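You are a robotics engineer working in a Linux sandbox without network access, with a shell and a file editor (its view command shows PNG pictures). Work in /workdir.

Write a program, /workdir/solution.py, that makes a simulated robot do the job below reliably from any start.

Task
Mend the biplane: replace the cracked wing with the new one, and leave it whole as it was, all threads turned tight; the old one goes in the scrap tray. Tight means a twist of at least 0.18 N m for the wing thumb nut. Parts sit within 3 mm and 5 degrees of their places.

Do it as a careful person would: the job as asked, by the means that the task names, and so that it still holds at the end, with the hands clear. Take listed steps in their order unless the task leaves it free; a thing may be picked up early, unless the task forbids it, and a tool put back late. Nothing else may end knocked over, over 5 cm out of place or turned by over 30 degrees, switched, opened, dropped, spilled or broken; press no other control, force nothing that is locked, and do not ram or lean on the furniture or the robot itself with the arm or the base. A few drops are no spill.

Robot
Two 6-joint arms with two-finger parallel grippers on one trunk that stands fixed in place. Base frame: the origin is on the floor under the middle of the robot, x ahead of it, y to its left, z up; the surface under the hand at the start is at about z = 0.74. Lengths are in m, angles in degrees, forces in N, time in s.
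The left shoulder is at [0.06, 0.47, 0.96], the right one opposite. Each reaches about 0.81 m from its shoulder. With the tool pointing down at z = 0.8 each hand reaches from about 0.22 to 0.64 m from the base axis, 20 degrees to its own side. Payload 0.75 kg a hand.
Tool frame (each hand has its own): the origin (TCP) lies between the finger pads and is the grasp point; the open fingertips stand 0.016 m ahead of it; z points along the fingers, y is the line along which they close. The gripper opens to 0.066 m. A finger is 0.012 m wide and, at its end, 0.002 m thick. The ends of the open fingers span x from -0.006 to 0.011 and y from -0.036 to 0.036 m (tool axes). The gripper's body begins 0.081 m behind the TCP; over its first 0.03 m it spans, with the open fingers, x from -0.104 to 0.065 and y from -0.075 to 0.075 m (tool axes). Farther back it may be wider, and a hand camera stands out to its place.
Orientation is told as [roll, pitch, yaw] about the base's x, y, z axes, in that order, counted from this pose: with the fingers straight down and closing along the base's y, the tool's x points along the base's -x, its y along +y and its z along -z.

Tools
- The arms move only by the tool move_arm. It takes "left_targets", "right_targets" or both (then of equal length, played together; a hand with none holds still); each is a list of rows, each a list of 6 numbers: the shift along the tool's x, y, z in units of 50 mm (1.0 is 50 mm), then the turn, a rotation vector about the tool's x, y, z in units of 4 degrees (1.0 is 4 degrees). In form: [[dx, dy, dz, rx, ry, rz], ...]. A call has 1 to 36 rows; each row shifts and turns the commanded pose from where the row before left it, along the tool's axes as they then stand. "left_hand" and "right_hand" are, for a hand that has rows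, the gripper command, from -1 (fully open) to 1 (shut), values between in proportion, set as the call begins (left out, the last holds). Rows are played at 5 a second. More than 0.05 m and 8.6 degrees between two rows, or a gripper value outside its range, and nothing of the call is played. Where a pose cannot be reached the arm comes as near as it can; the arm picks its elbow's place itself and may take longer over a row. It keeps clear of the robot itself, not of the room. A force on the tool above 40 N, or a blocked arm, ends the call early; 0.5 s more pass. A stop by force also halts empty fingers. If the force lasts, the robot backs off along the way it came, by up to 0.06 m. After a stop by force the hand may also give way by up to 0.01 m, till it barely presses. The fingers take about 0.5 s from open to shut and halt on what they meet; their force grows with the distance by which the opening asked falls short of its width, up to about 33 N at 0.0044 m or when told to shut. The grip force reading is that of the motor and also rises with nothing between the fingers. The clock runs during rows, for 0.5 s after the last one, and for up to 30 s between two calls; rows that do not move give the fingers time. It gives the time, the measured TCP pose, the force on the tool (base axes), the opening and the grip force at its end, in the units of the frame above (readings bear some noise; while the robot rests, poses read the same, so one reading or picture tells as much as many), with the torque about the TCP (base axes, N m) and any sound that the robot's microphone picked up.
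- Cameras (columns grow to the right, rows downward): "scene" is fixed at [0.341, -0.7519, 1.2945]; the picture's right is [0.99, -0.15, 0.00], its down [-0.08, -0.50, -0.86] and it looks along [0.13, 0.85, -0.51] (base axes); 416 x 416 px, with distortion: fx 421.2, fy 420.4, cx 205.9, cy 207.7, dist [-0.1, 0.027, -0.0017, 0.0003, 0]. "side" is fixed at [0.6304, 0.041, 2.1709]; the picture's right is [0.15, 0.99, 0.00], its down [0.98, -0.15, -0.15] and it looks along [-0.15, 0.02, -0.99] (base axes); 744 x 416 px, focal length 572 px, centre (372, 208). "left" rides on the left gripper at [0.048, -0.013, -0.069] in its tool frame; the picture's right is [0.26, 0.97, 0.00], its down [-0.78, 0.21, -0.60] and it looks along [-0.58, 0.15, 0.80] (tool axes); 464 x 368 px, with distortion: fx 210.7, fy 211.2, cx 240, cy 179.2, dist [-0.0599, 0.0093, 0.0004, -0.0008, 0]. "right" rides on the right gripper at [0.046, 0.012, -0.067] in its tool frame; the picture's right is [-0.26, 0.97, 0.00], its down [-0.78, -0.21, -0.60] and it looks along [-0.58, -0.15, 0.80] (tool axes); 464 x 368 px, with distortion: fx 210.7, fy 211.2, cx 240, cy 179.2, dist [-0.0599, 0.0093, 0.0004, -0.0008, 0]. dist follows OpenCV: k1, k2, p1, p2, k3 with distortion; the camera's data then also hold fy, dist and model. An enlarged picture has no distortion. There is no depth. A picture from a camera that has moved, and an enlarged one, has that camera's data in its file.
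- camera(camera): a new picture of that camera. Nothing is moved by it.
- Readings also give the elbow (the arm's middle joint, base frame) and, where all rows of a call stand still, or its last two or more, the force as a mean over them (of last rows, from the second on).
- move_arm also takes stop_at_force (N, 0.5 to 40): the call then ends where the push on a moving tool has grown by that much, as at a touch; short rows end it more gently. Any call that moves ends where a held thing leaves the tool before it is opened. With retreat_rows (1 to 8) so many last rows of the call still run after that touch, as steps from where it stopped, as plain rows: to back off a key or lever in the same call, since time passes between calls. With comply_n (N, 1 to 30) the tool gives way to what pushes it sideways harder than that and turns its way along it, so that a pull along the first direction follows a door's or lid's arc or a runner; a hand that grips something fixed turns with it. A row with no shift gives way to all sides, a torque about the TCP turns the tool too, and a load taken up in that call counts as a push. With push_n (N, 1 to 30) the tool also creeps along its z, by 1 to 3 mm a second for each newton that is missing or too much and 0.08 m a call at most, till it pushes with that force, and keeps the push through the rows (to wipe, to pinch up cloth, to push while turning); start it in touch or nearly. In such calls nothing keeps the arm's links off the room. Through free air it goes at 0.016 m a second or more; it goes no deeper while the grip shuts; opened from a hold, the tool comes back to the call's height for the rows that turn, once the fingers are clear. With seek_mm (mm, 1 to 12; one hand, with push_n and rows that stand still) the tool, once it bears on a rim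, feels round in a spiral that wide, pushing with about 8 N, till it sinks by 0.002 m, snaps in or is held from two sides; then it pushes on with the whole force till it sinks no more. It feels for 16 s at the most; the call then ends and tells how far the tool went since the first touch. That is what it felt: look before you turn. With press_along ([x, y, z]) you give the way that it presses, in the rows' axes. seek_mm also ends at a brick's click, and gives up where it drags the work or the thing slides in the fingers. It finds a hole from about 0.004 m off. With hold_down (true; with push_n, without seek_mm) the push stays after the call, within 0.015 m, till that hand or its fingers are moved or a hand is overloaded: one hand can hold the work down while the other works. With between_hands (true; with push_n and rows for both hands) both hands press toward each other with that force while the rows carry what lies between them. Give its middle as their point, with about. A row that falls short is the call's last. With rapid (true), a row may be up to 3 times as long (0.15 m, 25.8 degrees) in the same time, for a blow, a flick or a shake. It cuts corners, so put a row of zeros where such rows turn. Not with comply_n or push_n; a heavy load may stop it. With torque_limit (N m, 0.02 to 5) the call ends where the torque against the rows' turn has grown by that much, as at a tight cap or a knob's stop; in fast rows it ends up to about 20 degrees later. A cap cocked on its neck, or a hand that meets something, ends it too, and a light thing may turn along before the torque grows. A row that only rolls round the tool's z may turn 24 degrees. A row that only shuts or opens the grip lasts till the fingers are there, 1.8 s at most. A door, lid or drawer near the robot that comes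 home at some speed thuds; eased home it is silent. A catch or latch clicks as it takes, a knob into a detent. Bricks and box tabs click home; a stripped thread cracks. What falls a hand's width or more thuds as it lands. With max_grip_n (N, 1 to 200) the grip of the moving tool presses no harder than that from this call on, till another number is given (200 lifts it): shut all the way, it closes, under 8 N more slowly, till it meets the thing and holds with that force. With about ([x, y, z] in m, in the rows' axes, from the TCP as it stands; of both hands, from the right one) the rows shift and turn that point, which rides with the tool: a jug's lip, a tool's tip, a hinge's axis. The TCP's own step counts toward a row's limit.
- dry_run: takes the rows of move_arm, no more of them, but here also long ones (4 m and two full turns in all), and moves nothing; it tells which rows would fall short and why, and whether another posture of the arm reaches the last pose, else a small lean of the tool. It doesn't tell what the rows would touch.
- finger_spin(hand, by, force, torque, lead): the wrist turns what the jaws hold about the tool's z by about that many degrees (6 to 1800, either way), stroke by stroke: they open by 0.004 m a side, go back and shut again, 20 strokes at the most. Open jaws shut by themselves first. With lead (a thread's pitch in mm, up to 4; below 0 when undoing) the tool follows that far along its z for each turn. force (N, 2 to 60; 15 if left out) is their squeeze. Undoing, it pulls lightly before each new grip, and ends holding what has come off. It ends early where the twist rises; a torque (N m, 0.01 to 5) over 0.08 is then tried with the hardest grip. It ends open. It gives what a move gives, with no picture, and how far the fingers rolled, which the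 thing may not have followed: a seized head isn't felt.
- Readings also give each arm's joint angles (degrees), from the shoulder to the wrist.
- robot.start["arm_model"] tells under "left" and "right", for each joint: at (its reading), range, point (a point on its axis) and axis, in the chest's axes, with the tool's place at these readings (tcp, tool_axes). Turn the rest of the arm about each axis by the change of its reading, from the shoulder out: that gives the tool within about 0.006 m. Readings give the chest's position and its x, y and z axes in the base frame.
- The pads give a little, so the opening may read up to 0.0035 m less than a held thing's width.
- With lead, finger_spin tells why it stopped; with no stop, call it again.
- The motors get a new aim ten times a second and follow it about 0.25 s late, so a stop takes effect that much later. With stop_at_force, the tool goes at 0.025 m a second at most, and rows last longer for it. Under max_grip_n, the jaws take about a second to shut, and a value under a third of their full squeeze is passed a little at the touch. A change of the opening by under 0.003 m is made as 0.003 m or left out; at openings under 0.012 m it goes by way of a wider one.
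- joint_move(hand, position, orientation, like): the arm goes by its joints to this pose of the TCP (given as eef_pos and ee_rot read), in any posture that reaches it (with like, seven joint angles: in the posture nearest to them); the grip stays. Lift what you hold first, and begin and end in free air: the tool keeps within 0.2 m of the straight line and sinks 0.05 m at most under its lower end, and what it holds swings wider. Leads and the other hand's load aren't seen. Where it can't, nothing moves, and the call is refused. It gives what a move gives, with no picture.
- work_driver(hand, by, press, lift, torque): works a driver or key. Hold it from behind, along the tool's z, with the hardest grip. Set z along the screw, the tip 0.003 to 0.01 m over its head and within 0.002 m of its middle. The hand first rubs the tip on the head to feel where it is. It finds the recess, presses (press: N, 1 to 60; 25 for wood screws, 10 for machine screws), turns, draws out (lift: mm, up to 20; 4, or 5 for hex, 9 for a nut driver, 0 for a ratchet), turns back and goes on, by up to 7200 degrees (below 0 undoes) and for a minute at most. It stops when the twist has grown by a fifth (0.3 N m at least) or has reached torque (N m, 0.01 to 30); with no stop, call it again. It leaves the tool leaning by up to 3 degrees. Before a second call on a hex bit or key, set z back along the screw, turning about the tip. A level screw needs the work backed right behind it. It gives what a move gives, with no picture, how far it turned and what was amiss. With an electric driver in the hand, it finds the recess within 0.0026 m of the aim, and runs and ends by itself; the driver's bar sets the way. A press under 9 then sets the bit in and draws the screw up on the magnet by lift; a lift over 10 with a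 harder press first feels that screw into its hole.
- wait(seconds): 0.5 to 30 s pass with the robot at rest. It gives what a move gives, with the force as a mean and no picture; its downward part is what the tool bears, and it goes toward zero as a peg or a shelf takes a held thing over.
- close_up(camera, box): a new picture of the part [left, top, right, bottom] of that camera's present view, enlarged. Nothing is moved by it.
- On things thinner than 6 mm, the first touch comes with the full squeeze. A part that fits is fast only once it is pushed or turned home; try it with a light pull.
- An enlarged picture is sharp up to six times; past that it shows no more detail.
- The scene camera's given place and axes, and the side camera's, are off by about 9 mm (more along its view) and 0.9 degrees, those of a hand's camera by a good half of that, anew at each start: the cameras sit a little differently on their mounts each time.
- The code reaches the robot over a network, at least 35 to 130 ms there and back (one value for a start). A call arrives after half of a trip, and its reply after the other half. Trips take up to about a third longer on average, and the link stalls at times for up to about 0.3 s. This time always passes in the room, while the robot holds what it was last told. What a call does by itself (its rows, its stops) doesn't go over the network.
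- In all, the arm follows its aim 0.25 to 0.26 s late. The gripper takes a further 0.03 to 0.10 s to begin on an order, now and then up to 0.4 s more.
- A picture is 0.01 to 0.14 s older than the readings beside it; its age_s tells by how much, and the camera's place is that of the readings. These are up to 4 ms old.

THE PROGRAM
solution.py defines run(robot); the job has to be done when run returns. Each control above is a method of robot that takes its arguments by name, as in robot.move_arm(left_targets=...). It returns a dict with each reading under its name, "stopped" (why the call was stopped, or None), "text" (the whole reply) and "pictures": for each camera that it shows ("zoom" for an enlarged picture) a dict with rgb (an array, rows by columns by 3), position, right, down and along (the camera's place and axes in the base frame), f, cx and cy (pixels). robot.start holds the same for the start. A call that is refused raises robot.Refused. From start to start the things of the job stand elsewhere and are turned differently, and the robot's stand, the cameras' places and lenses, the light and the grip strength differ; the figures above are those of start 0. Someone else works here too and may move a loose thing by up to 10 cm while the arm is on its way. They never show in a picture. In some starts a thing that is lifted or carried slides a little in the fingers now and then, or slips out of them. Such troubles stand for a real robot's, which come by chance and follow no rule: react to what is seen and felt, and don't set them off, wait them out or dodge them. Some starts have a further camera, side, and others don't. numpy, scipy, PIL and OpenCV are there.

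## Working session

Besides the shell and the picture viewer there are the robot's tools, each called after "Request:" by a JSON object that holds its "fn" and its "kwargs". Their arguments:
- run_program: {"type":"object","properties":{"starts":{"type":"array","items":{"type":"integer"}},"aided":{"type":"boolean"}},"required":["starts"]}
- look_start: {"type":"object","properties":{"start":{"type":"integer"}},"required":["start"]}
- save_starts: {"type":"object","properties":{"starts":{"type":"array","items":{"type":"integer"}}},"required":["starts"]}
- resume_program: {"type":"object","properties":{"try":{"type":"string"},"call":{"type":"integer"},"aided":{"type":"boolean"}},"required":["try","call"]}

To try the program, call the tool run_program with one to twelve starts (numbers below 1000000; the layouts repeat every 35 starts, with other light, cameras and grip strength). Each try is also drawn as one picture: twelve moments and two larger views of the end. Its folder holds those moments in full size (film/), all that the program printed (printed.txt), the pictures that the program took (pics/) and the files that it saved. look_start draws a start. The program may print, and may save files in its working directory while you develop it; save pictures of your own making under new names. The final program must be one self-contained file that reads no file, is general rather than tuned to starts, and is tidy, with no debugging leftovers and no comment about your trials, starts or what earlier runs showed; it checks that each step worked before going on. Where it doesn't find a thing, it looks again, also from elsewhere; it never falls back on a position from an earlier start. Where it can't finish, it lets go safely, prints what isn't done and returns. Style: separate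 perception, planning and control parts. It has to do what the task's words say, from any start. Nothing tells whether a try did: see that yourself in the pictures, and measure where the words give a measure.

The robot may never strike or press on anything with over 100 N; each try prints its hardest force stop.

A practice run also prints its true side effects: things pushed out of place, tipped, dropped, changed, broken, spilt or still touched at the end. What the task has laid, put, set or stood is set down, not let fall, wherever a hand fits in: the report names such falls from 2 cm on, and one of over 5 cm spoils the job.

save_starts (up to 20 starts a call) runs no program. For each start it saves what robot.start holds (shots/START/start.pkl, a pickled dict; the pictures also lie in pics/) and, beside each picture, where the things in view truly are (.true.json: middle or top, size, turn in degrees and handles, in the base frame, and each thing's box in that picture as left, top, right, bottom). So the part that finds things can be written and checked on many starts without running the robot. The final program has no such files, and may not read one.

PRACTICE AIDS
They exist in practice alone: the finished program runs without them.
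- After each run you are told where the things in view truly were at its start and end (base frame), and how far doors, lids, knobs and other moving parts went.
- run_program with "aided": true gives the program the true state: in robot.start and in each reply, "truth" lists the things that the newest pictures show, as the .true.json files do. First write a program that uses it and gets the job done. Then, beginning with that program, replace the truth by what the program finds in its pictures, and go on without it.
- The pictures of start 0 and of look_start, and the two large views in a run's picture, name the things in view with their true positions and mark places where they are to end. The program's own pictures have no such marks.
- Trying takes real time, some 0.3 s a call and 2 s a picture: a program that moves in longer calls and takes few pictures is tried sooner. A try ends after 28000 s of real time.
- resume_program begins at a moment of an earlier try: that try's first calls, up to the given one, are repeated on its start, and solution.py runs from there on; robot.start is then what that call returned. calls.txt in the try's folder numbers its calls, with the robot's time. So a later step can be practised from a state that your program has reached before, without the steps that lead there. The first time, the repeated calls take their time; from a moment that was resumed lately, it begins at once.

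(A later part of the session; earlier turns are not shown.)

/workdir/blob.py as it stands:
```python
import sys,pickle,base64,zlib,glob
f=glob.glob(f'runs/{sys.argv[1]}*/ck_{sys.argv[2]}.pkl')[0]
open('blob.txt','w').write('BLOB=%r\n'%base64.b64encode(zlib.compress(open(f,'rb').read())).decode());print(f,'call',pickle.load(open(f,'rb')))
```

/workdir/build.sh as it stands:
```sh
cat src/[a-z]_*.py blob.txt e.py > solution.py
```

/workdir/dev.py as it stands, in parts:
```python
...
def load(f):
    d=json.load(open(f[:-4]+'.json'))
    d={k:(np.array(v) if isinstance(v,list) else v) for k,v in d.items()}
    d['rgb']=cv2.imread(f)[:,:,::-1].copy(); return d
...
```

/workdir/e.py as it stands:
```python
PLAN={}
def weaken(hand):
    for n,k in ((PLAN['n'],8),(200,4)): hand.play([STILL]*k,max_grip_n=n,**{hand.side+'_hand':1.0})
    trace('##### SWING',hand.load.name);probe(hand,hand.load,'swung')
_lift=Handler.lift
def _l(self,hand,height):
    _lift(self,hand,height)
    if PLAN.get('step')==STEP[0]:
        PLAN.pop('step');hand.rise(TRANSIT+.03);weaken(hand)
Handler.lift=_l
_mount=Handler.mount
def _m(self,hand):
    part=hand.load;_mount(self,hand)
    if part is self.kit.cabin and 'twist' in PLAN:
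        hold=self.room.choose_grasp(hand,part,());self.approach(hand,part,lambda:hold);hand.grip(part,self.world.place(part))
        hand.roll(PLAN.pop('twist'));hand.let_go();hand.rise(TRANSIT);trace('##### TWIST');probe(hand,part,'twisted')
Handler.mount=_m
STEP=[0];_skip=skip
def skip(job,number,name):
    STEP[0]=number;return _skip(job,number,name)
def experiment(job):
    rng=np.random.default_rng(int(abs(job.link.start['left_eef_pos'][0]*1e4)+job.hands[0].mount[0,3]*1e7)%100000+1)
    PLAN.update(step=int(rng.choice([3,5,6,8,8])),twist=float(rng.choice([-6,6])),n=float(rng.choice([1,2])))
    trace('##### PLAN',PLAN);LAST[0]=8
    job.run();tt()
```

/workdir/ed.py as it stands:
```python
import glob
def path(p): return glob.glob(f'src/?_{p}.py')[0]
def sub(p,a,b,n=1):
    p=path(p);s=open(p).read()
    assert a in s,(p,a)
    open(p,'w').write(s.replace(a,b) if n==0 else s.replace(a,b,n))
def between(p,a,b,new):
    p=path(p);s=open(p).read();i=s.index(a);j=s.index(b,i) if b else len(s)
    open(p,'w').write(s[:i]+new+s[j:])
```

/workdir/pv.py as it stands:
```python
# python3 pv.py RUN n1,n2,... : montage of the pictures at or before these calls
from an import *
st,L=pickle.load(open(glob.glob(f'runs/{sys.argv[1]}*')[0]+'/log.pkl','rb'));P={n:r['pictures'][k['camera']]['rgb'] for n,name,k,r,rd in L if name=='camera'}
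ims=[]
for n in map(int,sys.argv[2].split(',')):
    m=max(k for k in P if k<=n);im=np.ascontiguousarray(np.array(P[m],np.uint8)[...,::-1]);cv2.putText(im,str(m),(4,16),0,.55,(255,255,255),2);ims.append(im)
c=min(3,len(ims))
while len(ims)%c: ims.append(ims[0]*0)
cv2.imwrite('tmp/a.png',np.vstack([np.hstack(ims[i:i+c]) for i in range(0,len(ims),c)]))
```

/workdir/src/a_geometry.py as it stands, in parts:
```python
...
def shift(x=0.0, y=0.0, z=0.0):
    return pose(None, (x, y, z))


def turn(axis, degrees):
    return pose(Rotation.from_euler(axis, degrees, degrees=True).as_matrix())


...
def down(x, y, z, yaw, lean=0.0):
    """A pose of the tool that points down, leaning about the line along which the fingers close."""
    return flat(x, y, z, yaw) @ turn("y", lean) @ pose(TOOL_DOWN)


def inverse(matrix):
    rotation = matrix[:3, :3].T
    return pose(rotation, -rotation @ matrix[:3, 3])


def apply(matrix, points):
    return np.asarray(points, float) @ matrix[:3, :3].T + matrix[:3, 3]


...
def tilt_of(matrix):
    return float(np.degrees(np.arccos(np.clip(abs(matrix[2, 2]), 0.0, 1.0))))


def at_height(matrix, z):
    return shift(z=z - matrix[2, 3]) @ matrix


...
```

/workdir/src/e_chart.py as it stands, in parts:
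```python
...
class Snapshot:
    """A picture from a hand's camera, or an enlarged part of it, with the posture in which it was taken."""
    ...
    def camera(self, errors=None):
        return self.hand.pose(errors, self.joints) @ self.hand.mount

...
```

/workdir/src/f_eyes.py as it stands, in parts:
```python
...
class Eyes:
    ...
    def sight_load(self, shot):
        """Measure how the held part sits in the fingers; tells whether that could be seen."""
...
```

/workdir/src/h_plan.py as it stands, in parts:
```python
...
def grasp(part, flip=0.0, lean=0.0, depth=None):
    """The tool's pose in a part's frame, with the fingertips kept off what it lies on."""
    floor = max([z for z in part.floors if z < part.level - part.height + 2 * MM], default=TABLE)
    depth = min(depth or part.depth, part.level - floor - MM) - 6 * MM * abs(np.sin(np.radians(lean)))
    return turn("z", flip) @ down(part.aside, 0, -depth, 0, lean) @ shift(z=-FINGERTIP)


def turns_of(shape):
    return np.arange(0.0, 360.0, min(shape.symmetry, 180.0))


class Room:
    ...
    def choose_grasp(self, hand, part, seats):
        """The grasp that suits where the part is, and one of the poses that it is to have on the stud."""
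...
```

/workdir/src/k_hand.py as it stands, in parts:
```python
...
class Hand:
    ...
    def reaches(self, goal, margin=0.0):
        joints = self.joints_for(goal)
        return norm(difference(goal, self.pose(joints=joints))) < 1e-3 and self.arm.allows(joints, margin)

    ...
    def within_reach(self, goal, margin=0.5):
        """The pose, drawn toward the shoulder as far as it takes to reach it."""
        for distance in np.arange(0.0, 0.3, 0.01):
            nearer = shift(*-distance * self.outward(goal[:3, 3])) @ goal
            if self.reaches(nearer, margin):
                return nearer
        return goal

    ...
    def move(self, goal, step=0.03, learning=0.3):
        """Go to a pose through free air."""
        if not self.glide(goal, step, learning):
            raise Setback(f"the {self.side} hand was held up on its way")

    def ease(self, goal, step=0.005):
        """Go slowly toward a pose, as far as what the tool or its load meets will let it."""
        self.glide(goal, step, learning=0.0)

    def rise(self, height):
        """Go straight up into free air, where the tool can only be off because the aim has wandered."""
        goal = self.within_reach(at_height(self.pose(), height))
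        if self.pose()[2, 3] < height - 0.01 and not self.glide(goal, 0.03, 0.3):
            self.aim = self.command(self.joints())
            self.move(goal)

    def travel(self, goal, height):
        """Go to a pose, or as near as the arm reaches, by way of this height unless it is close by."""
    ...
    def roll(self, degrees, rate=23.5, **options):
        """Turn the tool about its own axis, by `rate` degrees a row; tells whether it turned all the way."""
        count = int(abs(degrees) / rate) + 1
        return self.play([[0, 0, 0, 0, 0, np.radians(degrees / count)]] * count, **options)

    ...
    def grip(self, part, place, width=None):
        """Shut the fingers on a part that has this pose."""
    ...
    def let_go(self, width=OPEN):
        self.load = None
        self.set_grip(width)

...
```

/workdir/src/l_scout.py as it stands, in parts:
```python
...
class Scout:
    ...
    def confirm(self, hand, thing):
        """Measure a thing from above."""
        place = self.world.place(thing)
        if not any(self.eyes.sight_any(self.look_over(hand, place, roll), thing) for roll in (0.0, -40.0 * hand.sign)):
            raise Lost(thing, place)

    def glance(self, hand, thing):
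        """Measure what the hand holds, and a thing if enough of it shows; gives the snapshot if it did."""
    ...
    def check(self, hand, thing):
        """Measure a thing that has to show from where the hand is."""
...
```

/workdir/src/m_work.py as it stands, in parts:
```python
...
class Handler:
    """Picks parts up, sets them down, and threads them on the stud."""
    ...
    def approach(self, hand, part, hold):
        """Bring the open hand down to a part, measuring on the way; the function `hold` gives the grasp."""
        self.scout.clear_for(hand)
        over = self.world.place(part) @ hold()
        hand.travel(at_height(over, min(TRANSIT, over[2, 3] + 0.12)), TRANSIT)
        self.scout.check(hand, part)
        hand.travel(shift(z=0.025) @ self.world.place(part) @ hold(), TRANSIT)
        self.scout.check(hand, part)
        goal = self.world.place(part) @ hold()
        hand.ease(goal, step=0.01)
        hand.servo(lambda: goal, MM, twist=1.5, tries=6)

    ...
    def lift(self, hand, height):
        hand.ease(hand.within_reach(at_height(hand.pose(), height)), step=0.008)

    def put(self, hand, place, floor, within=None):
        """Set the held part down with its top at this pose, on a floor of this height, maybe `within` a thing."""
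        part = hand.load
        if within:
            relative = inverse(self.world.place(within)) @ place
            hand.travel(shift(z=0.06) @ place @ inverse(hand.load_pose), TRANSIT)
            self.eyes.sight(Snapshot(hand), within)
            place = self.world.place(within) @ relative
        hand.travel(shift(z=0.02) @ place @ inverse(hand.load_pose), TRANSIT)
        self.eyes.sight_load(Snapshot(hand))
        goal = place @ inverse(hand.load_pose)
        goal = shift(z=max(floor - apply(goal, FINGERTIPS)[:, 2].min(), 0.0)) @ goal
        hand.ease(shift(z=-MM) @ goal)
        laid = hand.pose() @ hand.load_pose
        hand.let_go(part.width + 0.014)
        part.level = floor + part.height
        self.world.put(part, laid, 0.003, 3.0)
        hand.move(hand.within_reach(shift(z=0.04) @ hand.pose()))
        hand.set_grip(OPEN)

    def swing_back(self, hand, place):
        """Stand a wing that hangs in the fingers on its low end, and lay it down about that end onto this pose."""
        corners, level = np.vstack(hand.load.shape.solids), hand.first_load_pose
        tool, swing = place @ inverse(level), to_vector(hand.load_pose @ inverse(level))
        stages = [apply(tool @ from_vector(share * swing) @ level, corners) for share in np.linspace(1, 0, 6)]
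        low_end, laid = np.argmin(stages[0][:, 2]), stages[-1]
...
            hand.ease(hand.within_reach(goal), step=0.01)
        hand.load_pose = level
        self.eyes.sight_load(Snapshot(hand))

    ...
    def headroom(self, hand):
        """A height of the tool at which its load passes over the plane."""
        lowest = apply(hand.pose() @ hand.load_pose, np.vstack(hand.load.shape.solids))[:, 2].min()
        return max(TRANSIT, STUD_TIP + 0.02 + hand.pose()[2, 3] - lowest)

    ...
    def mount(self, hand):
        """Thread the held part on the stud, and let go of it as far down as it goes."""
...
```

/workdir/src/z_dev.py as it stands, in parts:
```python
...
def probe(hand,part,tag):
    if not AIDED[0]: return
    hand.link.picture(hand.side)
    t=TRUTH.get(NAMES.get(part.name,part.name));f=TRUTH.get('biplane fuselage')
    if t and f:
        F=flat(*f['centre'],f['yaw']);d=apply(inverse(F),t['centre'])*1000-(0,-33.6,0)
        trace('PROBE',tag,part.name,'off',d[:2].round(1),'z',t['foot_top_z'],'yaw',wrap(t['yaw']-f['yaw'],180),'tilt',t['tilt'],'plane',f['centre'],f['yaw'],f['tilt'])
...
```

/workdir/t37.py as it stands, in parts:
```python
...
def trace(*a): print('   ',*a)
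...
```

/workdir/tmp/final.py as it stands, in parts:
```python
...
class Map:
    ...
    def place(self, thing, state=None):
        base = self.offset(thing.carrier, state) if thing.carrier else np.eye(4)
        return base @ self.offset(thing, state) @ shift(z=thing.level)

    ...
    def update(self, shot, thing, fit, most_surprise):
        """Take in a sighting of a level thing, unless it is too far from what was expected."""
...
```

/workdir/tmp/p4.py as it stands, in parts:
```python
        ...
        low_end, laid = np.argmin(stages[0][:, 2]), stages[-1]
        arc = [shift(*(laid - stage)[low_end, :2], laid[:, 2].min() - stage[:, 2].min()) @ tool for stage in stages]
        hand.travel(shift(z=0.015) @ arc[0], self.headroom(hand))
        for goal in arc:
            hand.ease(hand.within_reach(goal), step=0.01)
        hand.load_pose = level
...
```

```bash
cd /workdir; python3 - <<'E'
import sys; sys.path.insert(0,'.')
from ed import *
sub('work','''        arc = [shift(*(laid - stage)[low_end, :2], laid[:, 2].min() - stage[:, 2].min()) @ tool for stage in stages]
        hand.travel(shift(z=0.015) @ arc[0], self.headroom(hand))
        for goal in arc:
''','''        way = [shift(*(laid - stage)[low_end, :2], laid[:, 2].min() - stage[:, 2].min()) @ tool for stage in stages]
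        hand.travel(shift(z=0.015) @ way[0], self.headroom(hand))
        for goal in way:
''')
E
grep -n "def swing_back" -A14 src/m_work.py | head -16
cat > solution.py <<'E'
def run(robot):
    def show(tag):
        r = robot.camera(camera="left")
        print(tag, [(t["centre"], t["tilt"]) for t in r["truth"] if t["name"] == "upper wing"])
    robot.move_arm(left_targets=[[0, 0, -0.8, 0, 0, 0]] * 2)
    robot.move_arm(left_targets=[[0] * 6] * 8, left_hand=1, max_grip_n=1)
    for k in range(4):
        r = robot.move_arm(left_targets=[[0, 0, 2, 0, 0, 0], [0, 0, -2, 0, 0, 0]] * 3, rapid=True)
        print(r["left_width"], r["left_finger_force"], r["stopped"])
        show(k)
E
```

```text
106:    def swing_back(self, hand, place):
107-        """Stand a wing that hangs in the fingers on its low end, and lay it down about that end onto this pose."""
108-        corners, level = np.vstack(hand.load.shape.solids), hand.first_load_pose
109-        tool, swing = place @ inverse(level), to_vector(hand.load_pose @ inverse(level))
110-        stages = [apply(tool @ from_vector(share * swing) @ level, corners) for share in np.linspace(1, 0, 6)]
111-        low_end, laid = np.argmin(stages[0][:, 2]), stages[-1]
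112-        way = [shift(*(laid - stage)[low_end, :2], laid[:, 2].min() - stage[:, 2].min()) @ tool for stage in stages]
113-        hand.travel(shift(z=0.015) @ way[0], self.headroom(hand))
114-        for goal in way:
115-            hand.ease(hand.within_reach(goal), step=0.01)
116-        hand.load_pose = level
117-        self.eyes.sight_load(Snapshot(hand))
118-
119-    def park(self, hand):
120-        """Set the held part down where it came from, or on a free spot."""
```

Request:
{"fn": "resume_program", "kwargs": {"try": "059_start146", "call": 305, "aided": true}}

```text
start 146: the program ran to its end; ended at 451 s after 10 calls; force stops 0; side effects: plane upper is still touched; picture: runs/061_start146/film.png
truly, at the start (base frame, m): biplane fuselage middle [0.458, 0.135, 0.799], turned 166.0 degrees; new wing middle [0.477, 0.364, 0.757], turned -90.0 degrees; red cabin block middle [0.466, 0.167, 0.822], turned 166.0 degrees; upper wing middle [0.466, 0.167, 0.822], turned 166.0 degrees; wing thumb nut middle [0.466, 0.167, 0.852], turned 166.0 degrees; cracked wing middle [0.466, 0.167, 0.801], turned 166.0 degrees; scrap tray top [0.5, -0.2, 0.744], turned -90.0 degrees; scrap tray middle [0.5, -0.2, 0.751], turned -90.0 degrees; wing rest middle [0.477, 0.364, 0.747], turned -90.0 degrees
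truly, at the end (base frame, m): biplane fuselage middle [0.458, 0.135, 0.799], turned 166.0 degrees; new wing middle [0.466, 0.168, 0.801], turned 166.0 degrees; red cabin block middle [0.466, 0.168, 0.822], turned 164.0 degrees; upper wing middle [0.396, 0.496, 1.013], turned -105.0 degrees; wing thumb nut middle [0.537, 0.519, 0.746], turned 165.0 degrees; cracked wing middle [0.5, -0.199, 0.747], turned -90.0 degrees; scrap tray top [0.501, -0.2, 0.744], turned -90.0 degrees; wing rest middle [0.475, 0.364, 0.747], turned -90.0 degrees
0.0437 2.9 None
0 [([0.397, 0.498, 1.01], 1)]
0.0437 3.3 None
1 [([0.397, 0.496, 1.01], 1)]
0.0437 3.4 None
2 [([0.396, 0.496, 1.012], 1)]
0.0437 3.5 None
3 [([0.396, 0.496, 1.012], 1)]
```

```bash
cd /workdir; cat > e_swing.py <<'E'
PLAN={}
_pick=Handler.pick
def _p(self,hand,part,seats=()):
    if PLAN.get('step')!=STEP[0] or part not in self.kit.wings: return _pick(self,hand,part,seats)
    PLAN.pop('step');place=self.world.place(part)
    top=40 if part is self.kit.new_wing else 55
    opts=[(l,f) for l0 in range(top,29,-5) for l in (l0,-l0) for f in (0,180)]
    def hold(l,f): return turn('z',f)@down(part.aside,0,-0.003,0,l)@shift(z=-0.006)
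    ok=[(l,f) for l,f in opts if inverse(hold(l,f))[2,3]>0.012 and all(hand.reaches(shift(z=z)@place@hold(l,f),2.0) for z in (0,0.14)) and hand.reaches(at_height(place@grasp(part,f),1.0),1.0)]
    trace('##### options',ok[:3])
    if not ok: return _pick(self,hand,part,seats)
    l,f=ok[0];choose=self.room.choose_grasp;self.room.choose_grasp=lambda *a:hold(l,f)
    try: _pick(self,hand,part,seats)
    finally: self.room.choose_grasp=choose
    self.lift(hand,1.0);hand.move(at_height(place@grasp(part,f),1.0))
    hand.load_pose=hand.first_load_pose=inverse(grasp(part,f))
    trace('##### SWING',part.name);probe(hand,part,'swung')
    if STEP[0] in(3,5): self.eyes.sight_load(Snapshot(hand))
Handler.pick=_p
_mount=Handler.mount
def _m(self,hand):
    part=hand.load;_mount(self,hand)
    if part is self.kit.cabin and 'twist' in PLAN:
        hold=self.room.choose_grasp(hand,part,());self.approach(hand,part,lambda:hold);hand.grip(part,self.world.place(part))
        hand.roll(PLAN.pop('twist'));hand.let_go();hand.rise(TRANSIT);trace('##### TWIST');probe(hand,part,'twisted')
Handler.mount=_m
_sb=Handler.swing_back
def _s(self,hand,place):
    trace('##### swing back from',round(tilt_of(hand.load_pose)));_sb(self,hand,place);probe(hand,hand.load,'swung back')
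Handler.swing_back=_s
STEP=[0];_skip=skip
def skip(job,number,name):
    STEP[0]=number;return _skip(job,number,name)
def experiment(job):
    rng=np.random.default_rng(int(abs(job.link.start['left_eef_pos'][0]*1e4)+job.hands[0].mount[0,3]*1e7)%100000+1)
    PLAN.update(step=int(rng.choice([3,5,6,8,8])),twist=float(rng.choice([-6,6])))
    trace('##### PLAN',PLAN);LAST[0]=8;CAP[0]=6
    job.run();tt()
E
cp e_swing.py e.py; : > blob.txt; sh build.sh; python3 -c "import ast;ast.parse(open('solution.py').read())"
```

```text
(no output)
```

Request:
{"fn": "run_program", "kwargs": {"starts": [140,145,146,147,149], "aided": true}}

```text
start 140: the program ran to its end; ended at 529 s after 392 calls; force stops 0; side effects: none; picture: runs/062_start140/film.png
truly, at the start (base frame, m): biplane fuselage middle [0.451, 0.126, 0.799], turned 140.0 degrees; new wing middle [0.472, 0.361, 0.757], turned -72.0 degrees; red cabin block middle [0.473, 0.152, 0.822], turned 140.0 degrees; upper wing middle [0.473, 0.152, 0.822], turned 140.0 degrees; wing thumb nut middle [0.473, 0.152, 0.852], turned 140.0 degrees; cracked wing middle [0.473, 0.152, 0.801], turned 140.0 degrees; scrap tray top [0.55, -0.2, 0.744], turned -90.0 degrees; scrap tray middle [0.55, -0.2, 0.751], turned -90.0 degrees; wing rest middle [0.472, 0.361, 0.747], turned -72.0 degrees
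truly, at the end (base frame, m): biplane fuselage middle [0.455, 0.121, 0.799], turned 143.0 degrees; new wing middle [0.475, 0.148, 0.801], turned 144.0 degrees; red cabin block middle [0.475, 0.148, 0.822], turned 143.0 degrees; upper wing middle [0.476, 0.148, 0.822], turned 144.0 degrees; wing thumb nut middle [0.399, 0.552, 0.746], turned 90.0 degrees; cracked wing middle [0.553, -0.198, 0.747], turned -90.0 degrees; scrap tray top [0.55, -0.2, 0.744], turned -90.0 degrees; wing rest middle [0.473, 0.361, 0.747], turned -73.0 degrees
Setback: the cabin is not where it was last seen.

start 145: the program ran to its end; ended at 800 s after 510 calls; force stops 0; side effects: none; picture: runs/062_start145/film.png
truly, at the start (base frame, m): biplane fuselage middle [0.404, -0.004, 0.799], turned 175.0 degrees; new wing middle [0.638, 0.277, 0.757], turned -61.0 degrees; red cabin block middle [0.407, 0.03, 0.822], turned 175.0 degrees; upper wing middle [0.407, 0.03, 0.822], turned 175.0 degrees; wing thumb nut middle [0.407, 0.03, 0.852], turned 175.0 degrees; cracked wing middle [0.407, 0.03, 0.801], turned 175.0 degrees; scrap tray top [0.55, -0.3, 0.744], turned -90.0 degrees; scrap tray middle [0.55, -0.3, 0.751], turned -90.0 degrees; wing rest middle [0.638, 0.277, 0.747], turned -61.0 degrees
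truly, at the end (base frame, m): biplane fuselage middle [0.4, 0.013, 0.799], turned -177.0 degrees; new wing middle [0.399, 0.047, 0.801], turned 3.0 degrees; red cabin block middle [0.399, 0.046, 0.822], turned -178.0 degrees; upper wing middle [0.399, 0.046, 0.822], turned -177.0 degrees; wing thumb nut middle [0.393, 0.359, 0.746], turned 59.0 degrees; cracked wing middle [0.551, -0.299, 0.747], turned 90.0 degrees; scrap tray top [0.549, -0.3, 0.744], turned -90.0 degrees; scrap tray middle [0.549, -0.3, 0.751], turned -90.0 degrees
Setback: the new wing slipped out of the fingers.
Setback: the new wing is not where it was last seen.
Setback: the new wing slipped out of the fingers.

start 146: the program ran to its end; ended at 499 s after 346 calls; force stops 0; side effects: none; picture: runs/062_start146/film.png
truly, at the start (base frame, m): biplane fuselage middle [0.458, 0.135, 0.799], turned 166.0 degrees; new wing middle [0.477, 0.364, 0.757], turned -90.0 degrees; red cabin block middle [0.466, 0.167, 0.822], turned 166.0 degrees; upper wing middle [0.466, 0.167, 0.822], turned 166.0 degrees; wing thumb nut middle [0.466, 0.167, 0.852], turned 166.0 degrees; cracked wing middle [0.466, 0.167, 0.801], turned 166.0 degrees; scrap tray top [0.5, -0.2, 0.744], turned -90.0 degrees; scrap tray middle [0.5, -0.2, 0.751], turned -90.0 degrees; wing rest middle [0.477, 0.364, 0.747], turned -90.0 degrees
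truly, at the end (base frame, m): biplane fuselage middle [0.458, 0.135, 0.799], turned 165.0 degrees; new wing middle [0.466, 0.168, 0.801], turned 165.0 degrees; red cabin block middle [0.466, 0.168, 0.822], turned 164.0 degrees; upper wing middle [0.466, 0.168, 0.822], turned 165.0 degrees; wing thumb nut middle [0.53, 0.518, 0.746], turned -165.0 degrees; cracked wing middle [0.501, -0.198, 0.747], turned -90.0 degrees; scrap tray top [0.501, -0.2, 0.744], turned -90.0 degrees; wing rest middle [0.479, 0.364, 0.747], turned -91.0 degrees
Setback: the upper wing is not where it was last seen.

start 147: the program ran to its end; ended at 517 s after 355 calls; force stops 0; side effects: none; picture: runs/062_start147/film.png
truly, at the start (base frame, m): biplane fuselage middle [0.374, 0.206, 0.799], turned -178.0 degrees; new wing middle [0.606, 0.336, 0.757], turned -69.0 degrees; red cabin block middle [0.373, 0.24, 0.822], turned -178.0 degrees; upper wing middle [0.373, 0.24, 0.822], turned -178.0 degrees; wing thumb nut middle [0.373, 0.24, 0.852], turned -178.0 degrees; cracked wing middle [0.373, 0.24, 0.801], turned -178.0 degrees; scrap tray top [0.5, -0.2, 0.744], turned -90.0 degrees; scrap tray middle [0.5, -0.2, 0.751], turned -90.0 degrees; wing rest middle [0.606, 0.336, 0.747], turned -69.0 degrees; leaflet middle [0.722, -0.035, 0.873], turned -76.0 degrees
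truly, at the end (base frame, m): biplane fuselage middle [0.374, 0.207, 0.799], turned -178.0 degrees; new wing middle [0.373, 0.24, 0.801], turned -179.0 degrees; red cabin block middle [0.373, 0.241, 0.822], turned -179.0 degrees; upper wing middle [0.373, 0.241, 0.822], turned -179.0 degrees; wing thumb nut middle [0.52, 0.513, 0.746], turned -151.0 degrees; cracked wing middle [0.5, -0.198, 0.747], turned -90.0 degrees; scrap tray top [0.5, -0.2, 0.744], turned -90.0 degrees
Setback: the new wing has swung in the fingers.

start 149: the program ran to its end; ended at 473 s after 273 calls; force stops 1, the hardest at 41 N; side effects: none; picture: runs/062_start149/film.png
truly, at the start (base frame, m): biplane fuselage middle [0.491, 0.063, 0.799], turned 180.0 degrees; new wing middle [0.524, 0.29, 0.757], turned -110.0 degrees; red cabin block middle [0.491, 0.097, 0.822], turned 180.0 degrees; upper wing middle [0.491, 0.097, 0.822], turned 180.0 degrees; wing thumb nut middle [0.491, 0.097, 0.852], turned 180.0 degrees; cracked wing middle [0.491, 0.097, 0.801], turned 180.0 degrees; scrap tray top [0.5, -0.25, 0.744], turned -90.0 degrees; wing rest middle [0.524, 0.29, 0.747], turned -110.0 degrees; scrap tray middle [0.5, -0.25, 0.751], turned -90.0 degrees
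truly, at the end (base frame, m): biplane fuselage middle [0.473, 0.081, 0.799], turned 180.0 degrees; new wing middle [0.524, 0.29, 0.757], turned -110.0 degrees; red cabin block middle [0.284, 0.023, 0.758], turned 30.0 degrees; upper wing middle [0.352, 0.264, 0.764], turned 61.0 degrees; wing thumb nut middle [0.531, 0.472, 0.746], turned 168.0 degrees; cracked wing middle [0.383, 0.511, 0.743], turned 91.0 degrees; scrap tray top [0.5, -0.25, 0.744], turned -90.0 degrees; wing rest middle [0.524, 0.29, 0.747], turned -110.0 degrees; scrap tray middle [0.5, -0.25, 0.751], turned -90.0 degrees
Setback: the left hand was held up on its way.
Setback: the cracked wing is not where it was last seen.
Setback: the cracked wing is not where it was last seen.
Setback: the cracked wing is not where it was last seen.
Setback: the cracked wing is not where it was last seen.
Setback: the cracked wing is not where it was last seen.
Setback: the cracked wing is not where it was last seen.
EXC RuntimeError: practice cap
```

```bash
cd /workdir; for s in 140 145 146 147 149; do echo "== $s"; grep -E "#####|skew|twisted|swung|SETBACK|CUT|Error|no load sight .*wing|FOUND|GUESS" runs/062_start$s/out.txt | sed 's/ plane \[.*//' | cut -c1-170; done
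```

```text
== 140
0 ##### PLAN {'step': 5, 'twist': -6.0}
180 ##### options []
273 SETBACK the cabin is not where it was last seen [356.2  334.93 776.  ]
283 GUESS cabin centre [365. 414. 758.] yaw 12 tilt 0 match 1.02 truth [[0.377, 0.414, 0.758], -167.0, 0]
283 FOUND cabin [363.18 412.37 776.  ] -168 0 truth [[0.377, 0.414, 0.758], -167.0, 0, [0.74, 0.776]]
332 ##### TWIST
333 PROBE twisted cabin off [ 0.9 -0.8] z [0.804, 0.84] yaw 6.0 tilt 0
335 skew [('new wing', -178.9), ('cabin', 5.4)]
336 PROBE skew cabin off [ 0.9 -0.8] z [0.804, 0.84] yaw 6.0 tilt 0
347 skew [('new wing', -178.9), ('cabin', -0.2)]
348 PROBE skew cabin off [0.3 0. ] z [0.804, 0.84] yaw 0.0 tilt 0
== 145
0 ##### PLAN {'step': 3, 'twist': -6.0}
139 ##### options [(55, 0), (50, 0), (45, 0)]
156 ##### SWING upper wing
157 PROBE swung upper wing off [25.9  1.7] z [0.857, 1.065] yaw 0.0 tilt 53
158 ##### swing back from 54
168 PROBE swung back upper wing off [ -54.3 -173.6] z [0.74, 0.788] yaw -17.0 tilt 0
269 CUT stopped in row 5 (left hand): the held thing left the tool; the commanded pose is now the measured one
269 SETBACK the new wing slipped out of the fingers [627.11 281.2  773.24]
278 GUESS new wing centre [627. 288. 753.] yaw -62 tilt 12 match 0.88 truth [[0.636, 0.278, 0.757], -61.0, 0]
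278 FOUND new wing [631.09 286.13 760.  ] 119 0 truth [[0.636, 0.278, 0.757], -61.0, 0, [0.754, 0.76]]
281 SETBACK the new wing is not where it was last seen [631.09 286.13 760.  ]
288 GUESS new wing centre [628. 288. 754.] yaw -61 tilt 11 match 0.89 truth [[0.636, 0.278, 0.757], -61.0, 0]
288 FOUND new wing [630.43 286.07 760.  ] 119 0 truth [[0.636, 0.278, 0.757], -61.0, 0, [0.754, 0.76]]
298 CUT stopped in row 6 (left hand): the held thing left the tool; the commanded pose is now the measured one
298 SETBACK the new wing slipped out of the fingers [621.32 287.04 927.98]
306 GUESS new wing centre [604. 262. 743.] yaw 132 tilt 0 match 0.88 truth [[0.609, 0.257, 0.743], -50.0, 0]
331 GUESS new wing centre [602. 263. 743.] yaw 131 tilt 0 match 0.85 truth [[0.609, 0.257, 0.743], -50.0, 0]
357 GUESS new wing centre [678. 530. 743.] yaw -165 tilt 0 match 0.86 truth [[0.682, 0.525, 0.743], 15.0, 0]
357 FOUND new wing [676.71 530.63 746.  ] -165 0 truth [[0.682, 0.525, 0.743], 15.0, 0, [0.74, 0.746]]
453 ##### TWIST
454 PROBE twisted cabin off [-0.7  0.6] z [0.804, 0.84] yaw 5.0 tilt 0
456 skew [('new wing', 0.1), ('cabin', 5.3)]
457 PROBE skew cabin off [-0.7  0.6] z [0.804, 0.84] yaw 5.0 tilt 0
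473 skew [('new wing', 0.2), ('cabin', 0.3)]
474 PROBE skew cabin off [-0.7  0.6] z [0.804, 0.84] yaw 0.0 tilt 0
== 146
0 ##### PLAN {'step': 8, 'twist': 6.0}
283 ##### TWIST
284 PROBE twisted cabin off [0.6 0.6] z [0.804, 0.84] yaw -6.0 tilt 0
286 skew [('new wing', -179.8), ('cabin', -5.4)]
287 PROBE skew cabin off [0.6 0.6] z [0.804, 0.84] yaw -6.0 tilt 0
299 skew [('new wing', -179.7), ('cabin', -0.4)]
300 PROBE skew cabin off [-0.2 -0.6] z [0.804, 0.84] yaw -1.0 tilt 0
300 ##### options [(55, 0), (55, 180), (50, 0)]
303 SETBACK the upper wing is not where it was last seen [387.99 486.91 788.  ]
310 GUESS upper wing centre [336. 518. 764.] yaw -105 tilt 0 match 0.87 truth [[0.331, 0.519, 0.764], -105.0, 0]
310 FOUND upper wing [333.84 519.12 788.  ] -105 0 truth [[0.331, 0.519, 0.764], -105.0, 0, [0.74, 0.788]]
312 skew [('new wing', -179.7), ('cabin', -0.4)]
313 PROBE skew cabin off [-0.2 -0.6] z [0.804, 0.84] yaw -1.0 tilt 0
== 147
0 ##### PLAN {'step': 6, 'twist': 6.0}
201 ##### options [(40, 0), (35, 0), (30, 0)]
214 ##### SWING new wing
215 PROBE swung new wing off [-230.3  -95.4] z [0.913, 1.046] yaw -69.0 tilt 40
218 SETBACK the new wing has swung in the fingers [0. 0. 0.]
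219 ##### swing back from 40
229 PROBE swung back new wing off [-158.4  -47.6] z [0.74, 0.759] yaw -76.0 tilt 4
308 ##### TWIST
309 PROBE twisted cabin off [-0.2  0.6] z [0.804, 0.84] yaw -7.0 tilt 0
311 skew [('new wing', 179.8), ('cabin', -5.6)]
312 PROBE skew cabin off [-0.2  0.6] z [0.804, 0.84] yaw -7.0 tilt 0
323 skew [('new wing', 179.9), ('cabin', -0.6)]
324 PROBE skew cabin off [-0.2  0.6] z [0.804, 0.84] yaw -1.0 tilt 0
== 149
0 ##### PLAN {'step': 5, 'twist': 6.0}
179 ##### options [(55, 0), (50, 0), (45, 0)]
198 ##### SWING cracked wing
199 PROBE swung cracked wing off [11.  -0.4] z [0.892, 1.058] yaw 1.0 tilt 54
202 CUT left hand out of reach, approached as far as the arm can: row 6 (row 6: joint 5 at its end (1 is at the shoulder); short by 0.012 m and 6.0 degrees)
202 SETBACK the left hand was held up on its way [0. 0. 0.]
203 ##### swing back from 55
211 CUT stops so far: 1, the hardest at 41 N | stopped in row 5 (left hand): the force on the tool passed its limit at 41 N (the readings are from after the stop); the co
213 PROBE swung back cracked wing off [  89.  -395.4] z [0.74, 0.753] yaw -90.0 tilt 2
223 SETBACK the cracked wing is not where it was last seen [386.61 511.3  746.  ]
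230 GUESS cracked wing centre [384. 517. 743.] yaw -90 tilt 0 match 0.78 truth [[0.383, 0.511, 0.743], 91.0, 0]
230 FOUND cracked wing [383.35 515.78 746.  ] 90 0 truth [[0.383, 0.511, 0.743], 91.0, 0, [0.74, 0.746]]
233 SETBACK the cracked wing is not where it was last seen [383.35 515.78 746.  ]
240 GUESS cracked wing centre [387. 518. 743.] yaw -90 tilt 0 match 0.76 truth [[0.383, 0.511, 0.743], 91.0, 0]
240 FOUND cracked wing [384.11 516.21 746.  ] 90 0 truth [[0.383, 0.511, 0.743], 91.0, 0, [0.74, 0.746]]
243 SETBACK the cracked wing is not where it was last seen [384.11 516.21 746.  ]
250 GUESS cracked wing centre [389. 517. 743.] yaw -89 tilt 0 match 0.77 truth [[0.383, 0.511, 0.743], 91.0, 0]
250 FOUND cracked wing [385.64 515.64 746.  ] 90 0 truth [[0.383, 0.511, 0.743], 91.0, 0, [0.74, 0.746]]
253 SETBACK the cracked wing is not where it was last seen [385.64 515.64 746.  ]
260 GUESS cracked wing centre [387. 518. 743.] yaw 90 tilt 0 match 0.77 truth [[0.383, 0.511, 0.743], 91.0, 0]
260 FOUND cracked wing [386.35 515.37 746.  ] 91 0 truth [[0.383, 0.511, 0.743], 91.0, 0, [0.74, 0.746]]
263 SETBACK the cracked wing is not where it was last seen [386.35 515.37 746.  ]
270 GUESS cracked wing centre [390. 513. 743.] yaw -90 tilt 0 match 0.79 truth [[0.383, 0.511, 0.743], 91.0, 0]
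270 FOUND cracked wing [386.64 515.08 746.  ] 90 0 truth [[0.383, 0.511, 0.743], 91.0, 0, [0.74, 0.746]]
273 SETBACK the cracked wing is not where it was last seen [386.64 515.08 746.  ]
    trace("SETBACK", trouble, getattr(trouble, "last_place", np.eye(4))[:3, 3] * 1000)  #DEV
    if COUNT[0]>CAP[0] or CAP[0]<99 and len(LOG)>850: CAP[0]=99;raise RuntimeError('practice cap')
RuntimeError: practice cap
```

```bash
cd /workdir; sed -n '/^203 /,/^243 SETBACK/p' runs/062_start149/out.txt | grep -v " move " | cut -c1-170 | head -40; python3 pv.py 062_start149 212,215,220,223,233
```

```text
203 spot cracked wing [388. 512. 746.] 90 0.032
203 ##### swing back from 55
211 CUT stops so far: 1, the hardest at 41 N | stopped in row 5 (left hand): the force on the tool passed its limit at 41 N (the readings are from after the stop); the co
212 load cracked wing 91 0.89 [ 1.75  0.06 -7.6  -0.06 -1.69 -0.02]
213 PROBE swung back cracked wing off [  89.  -395.4] z [0.74, 0.753] yaw -90.0 tilt 2 plane [0.473, 0.081, 0.799] 180.0 0
215 load cracked wing 91 0.89 [-0.02 -0.02 -0.13  0.28  0.08  0.03]
220 update cracked wing 95 0.73 [ 0.21 -0.15 -0.74 -0.68  0.21 -0.08] 1.1
223 no sight cracked wing 62 0.38
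223 SETBACK the cracked wing is not where it was last seen [386.61 511.3  746.  ]
226 no sight new wing 149 0.5
226 update biplane 110 0.57 [-1.02  2.11  1.56  1.27  3.69  1.96] 37.8
226 update biplane 110 0.57 [-0.94  2.1   1.38  1.27  3.68  1.96] 33.2
226 update scrap tray 108 0.81 [ 4.36 15.52 -0.69  0.53 -0.98 -0.4 ] 13.5
226 update upper wing 225 0.78 [8.39 7.   5.11 0.29 0.38 0.75] 33.4
226 update upper wing 225 0.78 [8.38 7.01 5.12 0.29 0.38 0.74] 21.2
226 update cabin 86 0.7 [-15.27 -19.71  -7.55   0.44  -4.08  -0.37] 21.7
228 update thumb nut 64 0.83 [ 1.99  3.1  -4.4  -1.72 -0.37  9.03] 5.1
228 no sight upper wing 33 0.0
230 update thumb nut 57 0.72 [ 1.1  -1.28  0.37 -0.14 -2.4  -7.18] 1.6
230 update upper wing 132 0.89 [-3.12 -4.29 -0.31  0.42 -0.54 -0.08] 14.6
230 refine cracked wing [1.05 0.29 0.99 1.  ] [-3.03 -2.8  -2.43 -2.42]
230 GUESS cracked wing centre [384. 517. 743.] yaw -90 tilt 0 match 0.78 truth [[0.383, 0.511, 0.743], 91.0, 0]
230 level? cracked wing 3 [383.35 515.78 746.5 ] 745.4 1.7 on stud False
230 FOUND cracked wing [383.35 515.78 746.  ] 90 0 truth [[0.383, 0.511, 0.743], 91.0, 0, [0.74, 0.746]]
233 no sight cracked wing 62 0.38
233 SETBACK the cracked wing is not where it was last seen [383.35 515.78 746.  ]
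236 no sight new wing 150 0.51
236 update biplane 113 0.56 [ 2.27 13.29 -4.32  0.67  3.86 -0.8 ] 13.6
236 update scrap tray 112 0.89 [ 0.9  -3.09 -2.06  2.7  -1.16  1.43] 25.5
236 update scrap tray 112 0.89 [ 1.   -2.98 -2.38  2.7  -1.18  1.42] 16.9
236 update upper wing 198 0.62 [9.   6.92 7.46 0.96 0.24 1.85] 26.1
236 update upper wing 198 0.62 [9.   6.88 7.47 0.96 0.23 1.84] 11.6
236 update cabin 90 0.67 [-10.93 -15.47  -1.62   1.01  -2.71  -2.48] 14.3
238 update thumb nut 66 0.89 [ 5.11 -4.06 -8.99 -0.96 -2.55 -2.66] 1.7
238 no sight upper wing 30 0.0
240 update thumb nut 57 0.72 [ 4.08 -1.94 -3.03 -0.31 -1.58  5.09] 2.8
240 update upper wing 132 0.88 [-4.96 -4.04 -2.41  0.83 -0.81 -0.63] 24.0
240 refine cracked wing [1.05 0.31 0.99 1.  ] [-2.59 -2.96 -2.18 -2.3 ]
240 GUESS cracked wing centre [387. 518. 743.] yaw -90 tilt 0 match 0.76 truth [[0.383, 0.511, 0.743], 91.0, 0]
240 level? cracked wing 3 [384.11 516.21 746.07] 745.2 1.3 on stud False
```

View /workdir/tmp/a.png

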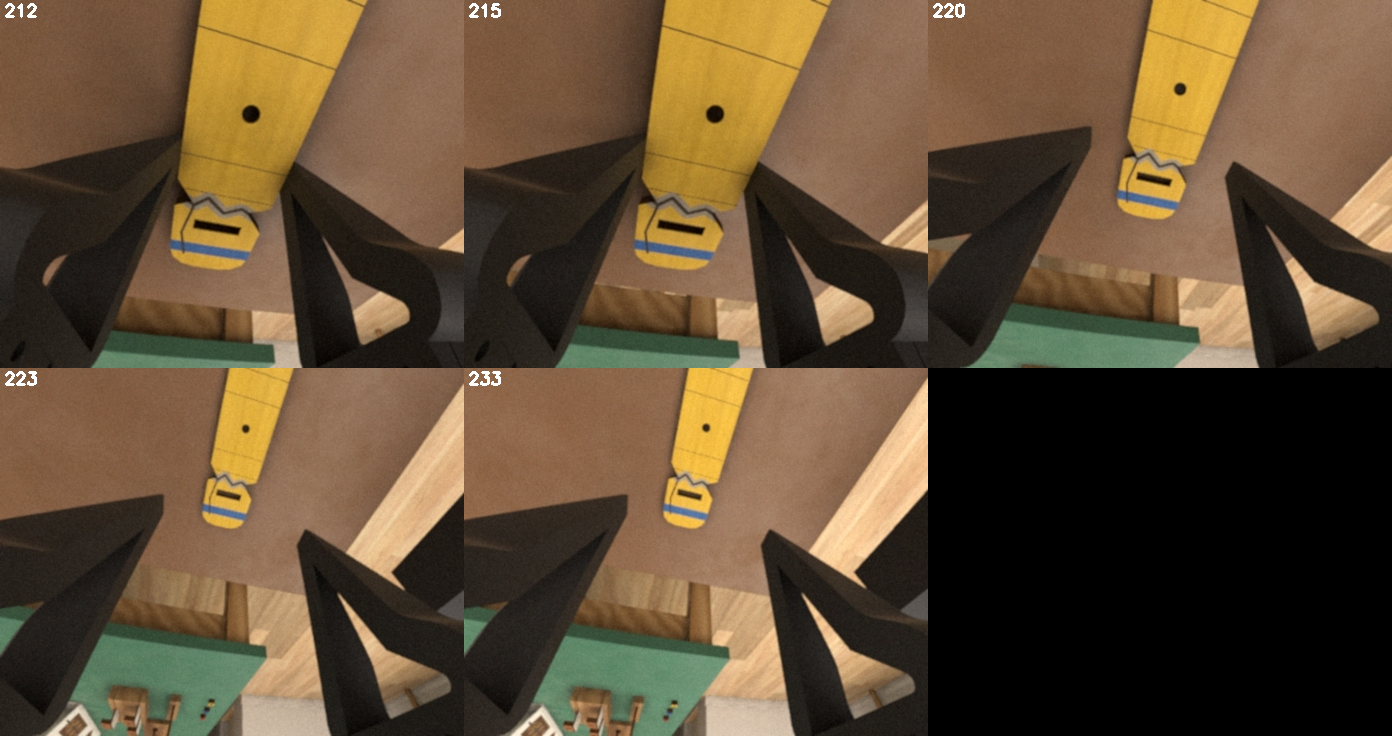

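```bash
cd /workdir; python3 - <<'E'
import sys; sys.path.insert(0,'.')
from ed import *
sub('work','''        hand.travel(at_height(over, min(TRANSIT, over[2, 3] + 0.12)), TRANSIT)
        self.scout.check(hand, part)
''','''        hand.travel(at_height(over, min(TRANSIT, over[2, 3] + 0.12)), TRANSIT)
        if not self.scout.glance(hand, part):
            self.scout.confirm(hand, part)
''')
sub('work','''        goal = place @ inverse(hand.load_pose)
        goal = shift(z=max(floor - apply(goal, FINGERTIPS)[:, 2].min(), 0.0)) @ goal
        hand.ease(shift(z=-MM) @ goal)
''','''        hand.ease(shift(z=-MM) @ kept_above(floor, place @ inverse(hand.load_pose)))
''')
sub('work','''            hand.ease(hand.within_reach(goal), step=0.01)
        hand.load_pose = level
''','''            hand.ease(hand.within_reach(kept_above(TABLE + 2 * MM, goal)), step=0.01)
        hand.load_pose = level
''')
sub('plan','''def turns_of(shape):
''','''def kept_above(floor, tool):
    """A pose of the tool, raised as far as it takes to keep the fingertips out of a floor."""
    return shift(z=max(floor - apply(tool, FINGERTIPS)[:, 2].min(), 0.0)) @ tool


def turns_of(shape):
''')
E
sed -n '/===== 6/,/^306 GUESS/p' runs/062_start145/out.txt | grep -E "new wing|servo|move left|CUT" | cut -c1-165 | head -60; python3 - <<'E'
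import pickle
st,L=pickle.load(open('/workdir/runs/062_start145/log.pkl','rb'))
for n,name,k,r,rd in L:
    if name=='move_arm' and (266<=n<=269 or 294<=n<=298): print(n,r['time'],r['left_width'],r['left_finger_force'],r['left_eef_pos'])
E
```

```text
253 ===== 6 put on the new wing t 393.5
256 move left [606.64 307.8  930.  ] [-1.81  1.2   1.06 -0.01  0.04  0.07] [-1.9, 0.3, -1.1]
257 move left [616.22 304.95 891.  ] [ 0.29  1.66  8.69  0.09 -0.57  0.05] [21.1, -6.3, -0.2]
258 update new wing 164 0.82 [-2.22 -3.08  1.6  -0.14 -0.25 -0.49] 6.2
259 move left [617.1  304.88 796.  ] [-0.96  1.72 -2.18  0.25  0.03 -0.1 ] [11.4, -3.6, 0.1]
260 update new wing 210 0.79 [ 1.69  0.16 -3.    0.69  0.12  0.05] 26.6
260 update new wing 210 0.79 [ 1.69  0.15 -3.    0.69  0.12  0.05] 25.0
261 move left [616.71 305.59 771.  ] [-0.18  2.34 -2.27  0.08  0.28  0.12] [13.3, -3.9, -1.1]
263 move left [616.71 305.59 771.  ] [-0.37  1.24 -3.39  0.08  0.07 -0.2 ] [-11.3, 3.6, -0.3]
264 move left [616.71 305.59 771.  ] [ 1.24  0.53 -0.63  0.02 -0.24  0.33] [-10.1, 2.9, -0.3]
266 move left [616.71 305.59 771.  ] [ 0.15  0.85  1.09  0.05 -0.09  0.03] [-10.1, 3.0, -1.3]
267 servo FAILED 6 3 [0.08 0.59 1.77] [ 0.01 -0.22  0.02]
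269 CUT stopped in row 5 (left hand): the held thing left the tool; the commanded pose is now the measured one
269 SETBACK the new wing slipped out of the fingers [627.11 281.2  773.24]
272 move left [604.62 307.48 930.  ] [ 0.79 -0.98  1.79 -0.24 -0.54 -0.08] [-6.7, 1.2, -3.9]
273 move left [616.48 380.15 930.  ] [ 0.08  0.96  2.51 -0.08 -0.31  0.12] [3.3, 0.4, -2.1]
275 move left [522.74 315.95 930.  ] [-1.48 -1.2  -0.95 -0.12  0.05  0.08] [5.8, -0.4, -1.3]
277 move left [559.3  208.37 930.  ] [-1.07 -0.63 -5.94  0.13  0.47 -0.03] [-4.0, 2.2, -1.1]
278 refine new wing [0.94 0.32 1.   0.98] [13.25  0.47  2.56  2.87]
278 GUESS new wing centre [627. 288. 753.] yaw -62 tilt 12 match 0.88 truth [[0.636, 0.278, 0.757], -61.0, 0]
278 level? new wing 3 [631.09 286.13 761.15] 760.3 1.7 on stud False
278 FOUND new wing [631.09 286.13 760.  ] 119 0 truth [[0.636, 0.278, 0.757], -61.0, 0, [0.754, 0.76]]
279 move left [617.33 310.51 930.  ] [ 1.   -1.23  0.13 -0.3  -0.91 -0.44] [-5.5, 1.9, 0.6]
280 move left [617.33 310.51 891.  ] [-3.    0.79  1.08 -0.09 -0.04 -0.13] [22.8, -5.7, 0.4]
281 update new wing 180 0.89 [  5.14   8.8  -11.07   1.44  -2.15   0.04] 82.2
281 update new wing 180 0.89 [  5.14   8.8  -11.07   1.44  -2.15   0.04] 80.5
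281 SETBACK the new wing is not where it was last seen [631.09 286.13 760.  ]
282 move left [610.71 312.47 930.  ] [-1.2   0.63 -0.07  0.18  0.52  0.19] [21.5, -5.5, 2.1]
283 move left [619.48 385.   930.  ] [ 0.17  0.73 -7.67  0.39  0.7   0.02] [-10.1, 1.7, -3.2]
285 move left [526.38 319.84 930.  ] [-0.48 -0.59 -0.43 -0.    0.59  0.18] [2.6, -0.8, -1.3]
287 move left [563.97 212.59 930.  ] [ 0.41  1.32 -5.03  0.13  0.59  0.09] [4.0, -2.1, 1.8]
288 refine new wing [0.94 0.41 1.   1.  ] [14.26  1.2   2.88  2.95]
288 GUESS new wing centre [628. 288. 754.] yaw -61 tilt 11 match 0.89 truth [[0.636, 0.278, 0.757], -61.0, 0]
288 level? new wing 3 [630.43 286.07 761.07] 759.9 1.6 on stud False
288 FOUND new wing [630.43 286.07 760.  ] 119 0 truth [[0.636, 0.278, 0.757], -61.0, 0, [0.754, 0.76]]
289 move left [616.71 310.48 930.  ] [ 0.27 -3.15 -6.37  0.11  0.56 -0.08] [-15.2, 4.8, -2.4]
290 move left [616.71 310.48 891.  ] [ 0.82  0.83 10.8  -0.16 -0.67  0.19] [23.9, -6.6, -0.4]
291 update new wing 165 0.82 [-2.37  0.39 -0.15  0.03 -0.79  0.02] 3.4
292 move left [617.45 308.36 796.  ] [-0.23 -0.26 -1.13  0.05 -0.08 -0.1 ] [-7.8, 2.5, -1.3]
293 update new wing 203 0.78 [ 0.77  1.15 -2.05  0.35  0.04 -0.14] 17.6
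294 move left [617.03 308.41 771.  ] [ 0.   -0.34  0.68  0.03 -0.02  0.17] [-2.9, 0.5, -0.7]
294 servo 0 0 [ 0.1  -0.33  0.68] [ 0.03 -0.02  0.17]
296 move left [617.14 308.69 792.74] [ 1.04 -0.21  3.07 -0.06 -0.36  0.  ] [-5.8, 0.9, -2.5]
297 load new wing 200 0.85 [-0.24 -0.04  1.55  0.11 -0.3  -0.13]
298 CUT stopped in row 6 (left hand): the held thing left the tool; the commanded pose is now the measured one
298 SETBACK the new wing slipped out of the fingers [621.32 287.04 927.98]
301 move left [619.93 384.25 930.  ] [-0.25  0.34  5.93 -0.01 -0.52  0.22] [13.1, -3.5, 2.3]
303 move left [516.73 321.13 930.  ] [-0.71 -1.04  3.38 -0.1  -0.28  0.33] [2.9, -1.2, 0.2]
305 move left [562.91 209.32 930.  ] [ 0.25 -0.4  -1.28  0.03  0.25  0.29] [-12.1, 7.3, -3.2]
306 refine new wing [1.05 0.34 0.99 1.  ] [-0.35  0.26 -0.56  0.1 ]
306 GUESS new wing centre [604. 262. 743.] yaw 132 tilt 0 match 0.88 truth [[0.609, 0.257, 0.743], -50.0, 0]
266 413.8 0.0659 0.0 [0.6243, 0.3003, 0.7717]
267 414.8 0.0659 0.1 [0.6242, 0.3006, 0.771]
268 416.3 0.0448 32.8 [0.624, 0.2996, 0.7711]
269 418.2 0.0 23.0 [0.6219, 0.3002, 0.7844]
294 479.7 0.0659 0.1 [0.6231, 0.3019, 0.7718]
295 481.2 0.0448 33.2 [0.6232, 0.3018, 0.7742]
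296 482.9 0.0448 33.3 [0.6221, 0.3019, 0.7911]
298 485.2 0.0 22.8 [0.6129, 0.3046, 0.9405]
```

```bash
cd /workdir; python3 blob.py 062_start149 5; sh build.sh; python3 -c "import ast;ast.parse(open('solution.py').read())"
```

```text
runs/062_start149/ck_5.pkl call (179, 5)
```

Request:
{"fn": "resume_program", "kwargs": {"try": "062_start149", "call": 179, "aided": true}}

```text
start 149: the program ran to its end; ended at 593 s after 240 calls; force stops 0; side effects: none; picture: runs/063_start149/film.png
truly, at the start (base frame, m): biplane fuselage middle [0.491, 0.063, 0.799], turned 180.0 degrees; new wing middle [0.524, 0.29, 0.757], turned -110.0 degrees; red cabin block middle [0.491, 0.097, 0.822], turned 180.0 degrees; upper wing middle [0.491, 0.097, 0.822], turned 180.0 degrees; wing thumb nut middle [0.491, 0.097, 0.852], turned 180.0 degrees; cracked wing middle [0.491, 0.097, 0.801], turned 180.0 degrees; scrap tray top [0.5, -0.25, 0.744], turned -90.0 degrees; wing rest middle [0.524, 0.29, 0.747], turned -110.0 degrees; scrap tray middle [0.5, -0.25, 0.751], turned -90.0 degrees
truly, at the end (base frame, m): biplane fuselage middle [0.474, 0.081, 0.799], turned 179.0 degrees; new wing middle [0.475, 0.115, 0.801], turned 2.0 degrees; red cabin block middle [0.475, 0.114, 0.822], turned 178.0 degrees; upper wing middle [0.475, 0.114, 0.822], turned -178.0 degrees; wing thumb nut middle [0.531, 0.472, 0.746], turned 168.0 degrees; cracked wing middle [0.501, -0.246, 0.747], turned 90.0 degrees; scrap tray top [0.5, -0.25, 0.744], turned -90.0 degrees; wing rest middle [0.525, 0.29, 0.747], turned -110.0 degrees; scrap tray middle [0.5, -0.25, 0.751], turned -90.0 degrees
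Setback: the left hand was held up on its way.
```

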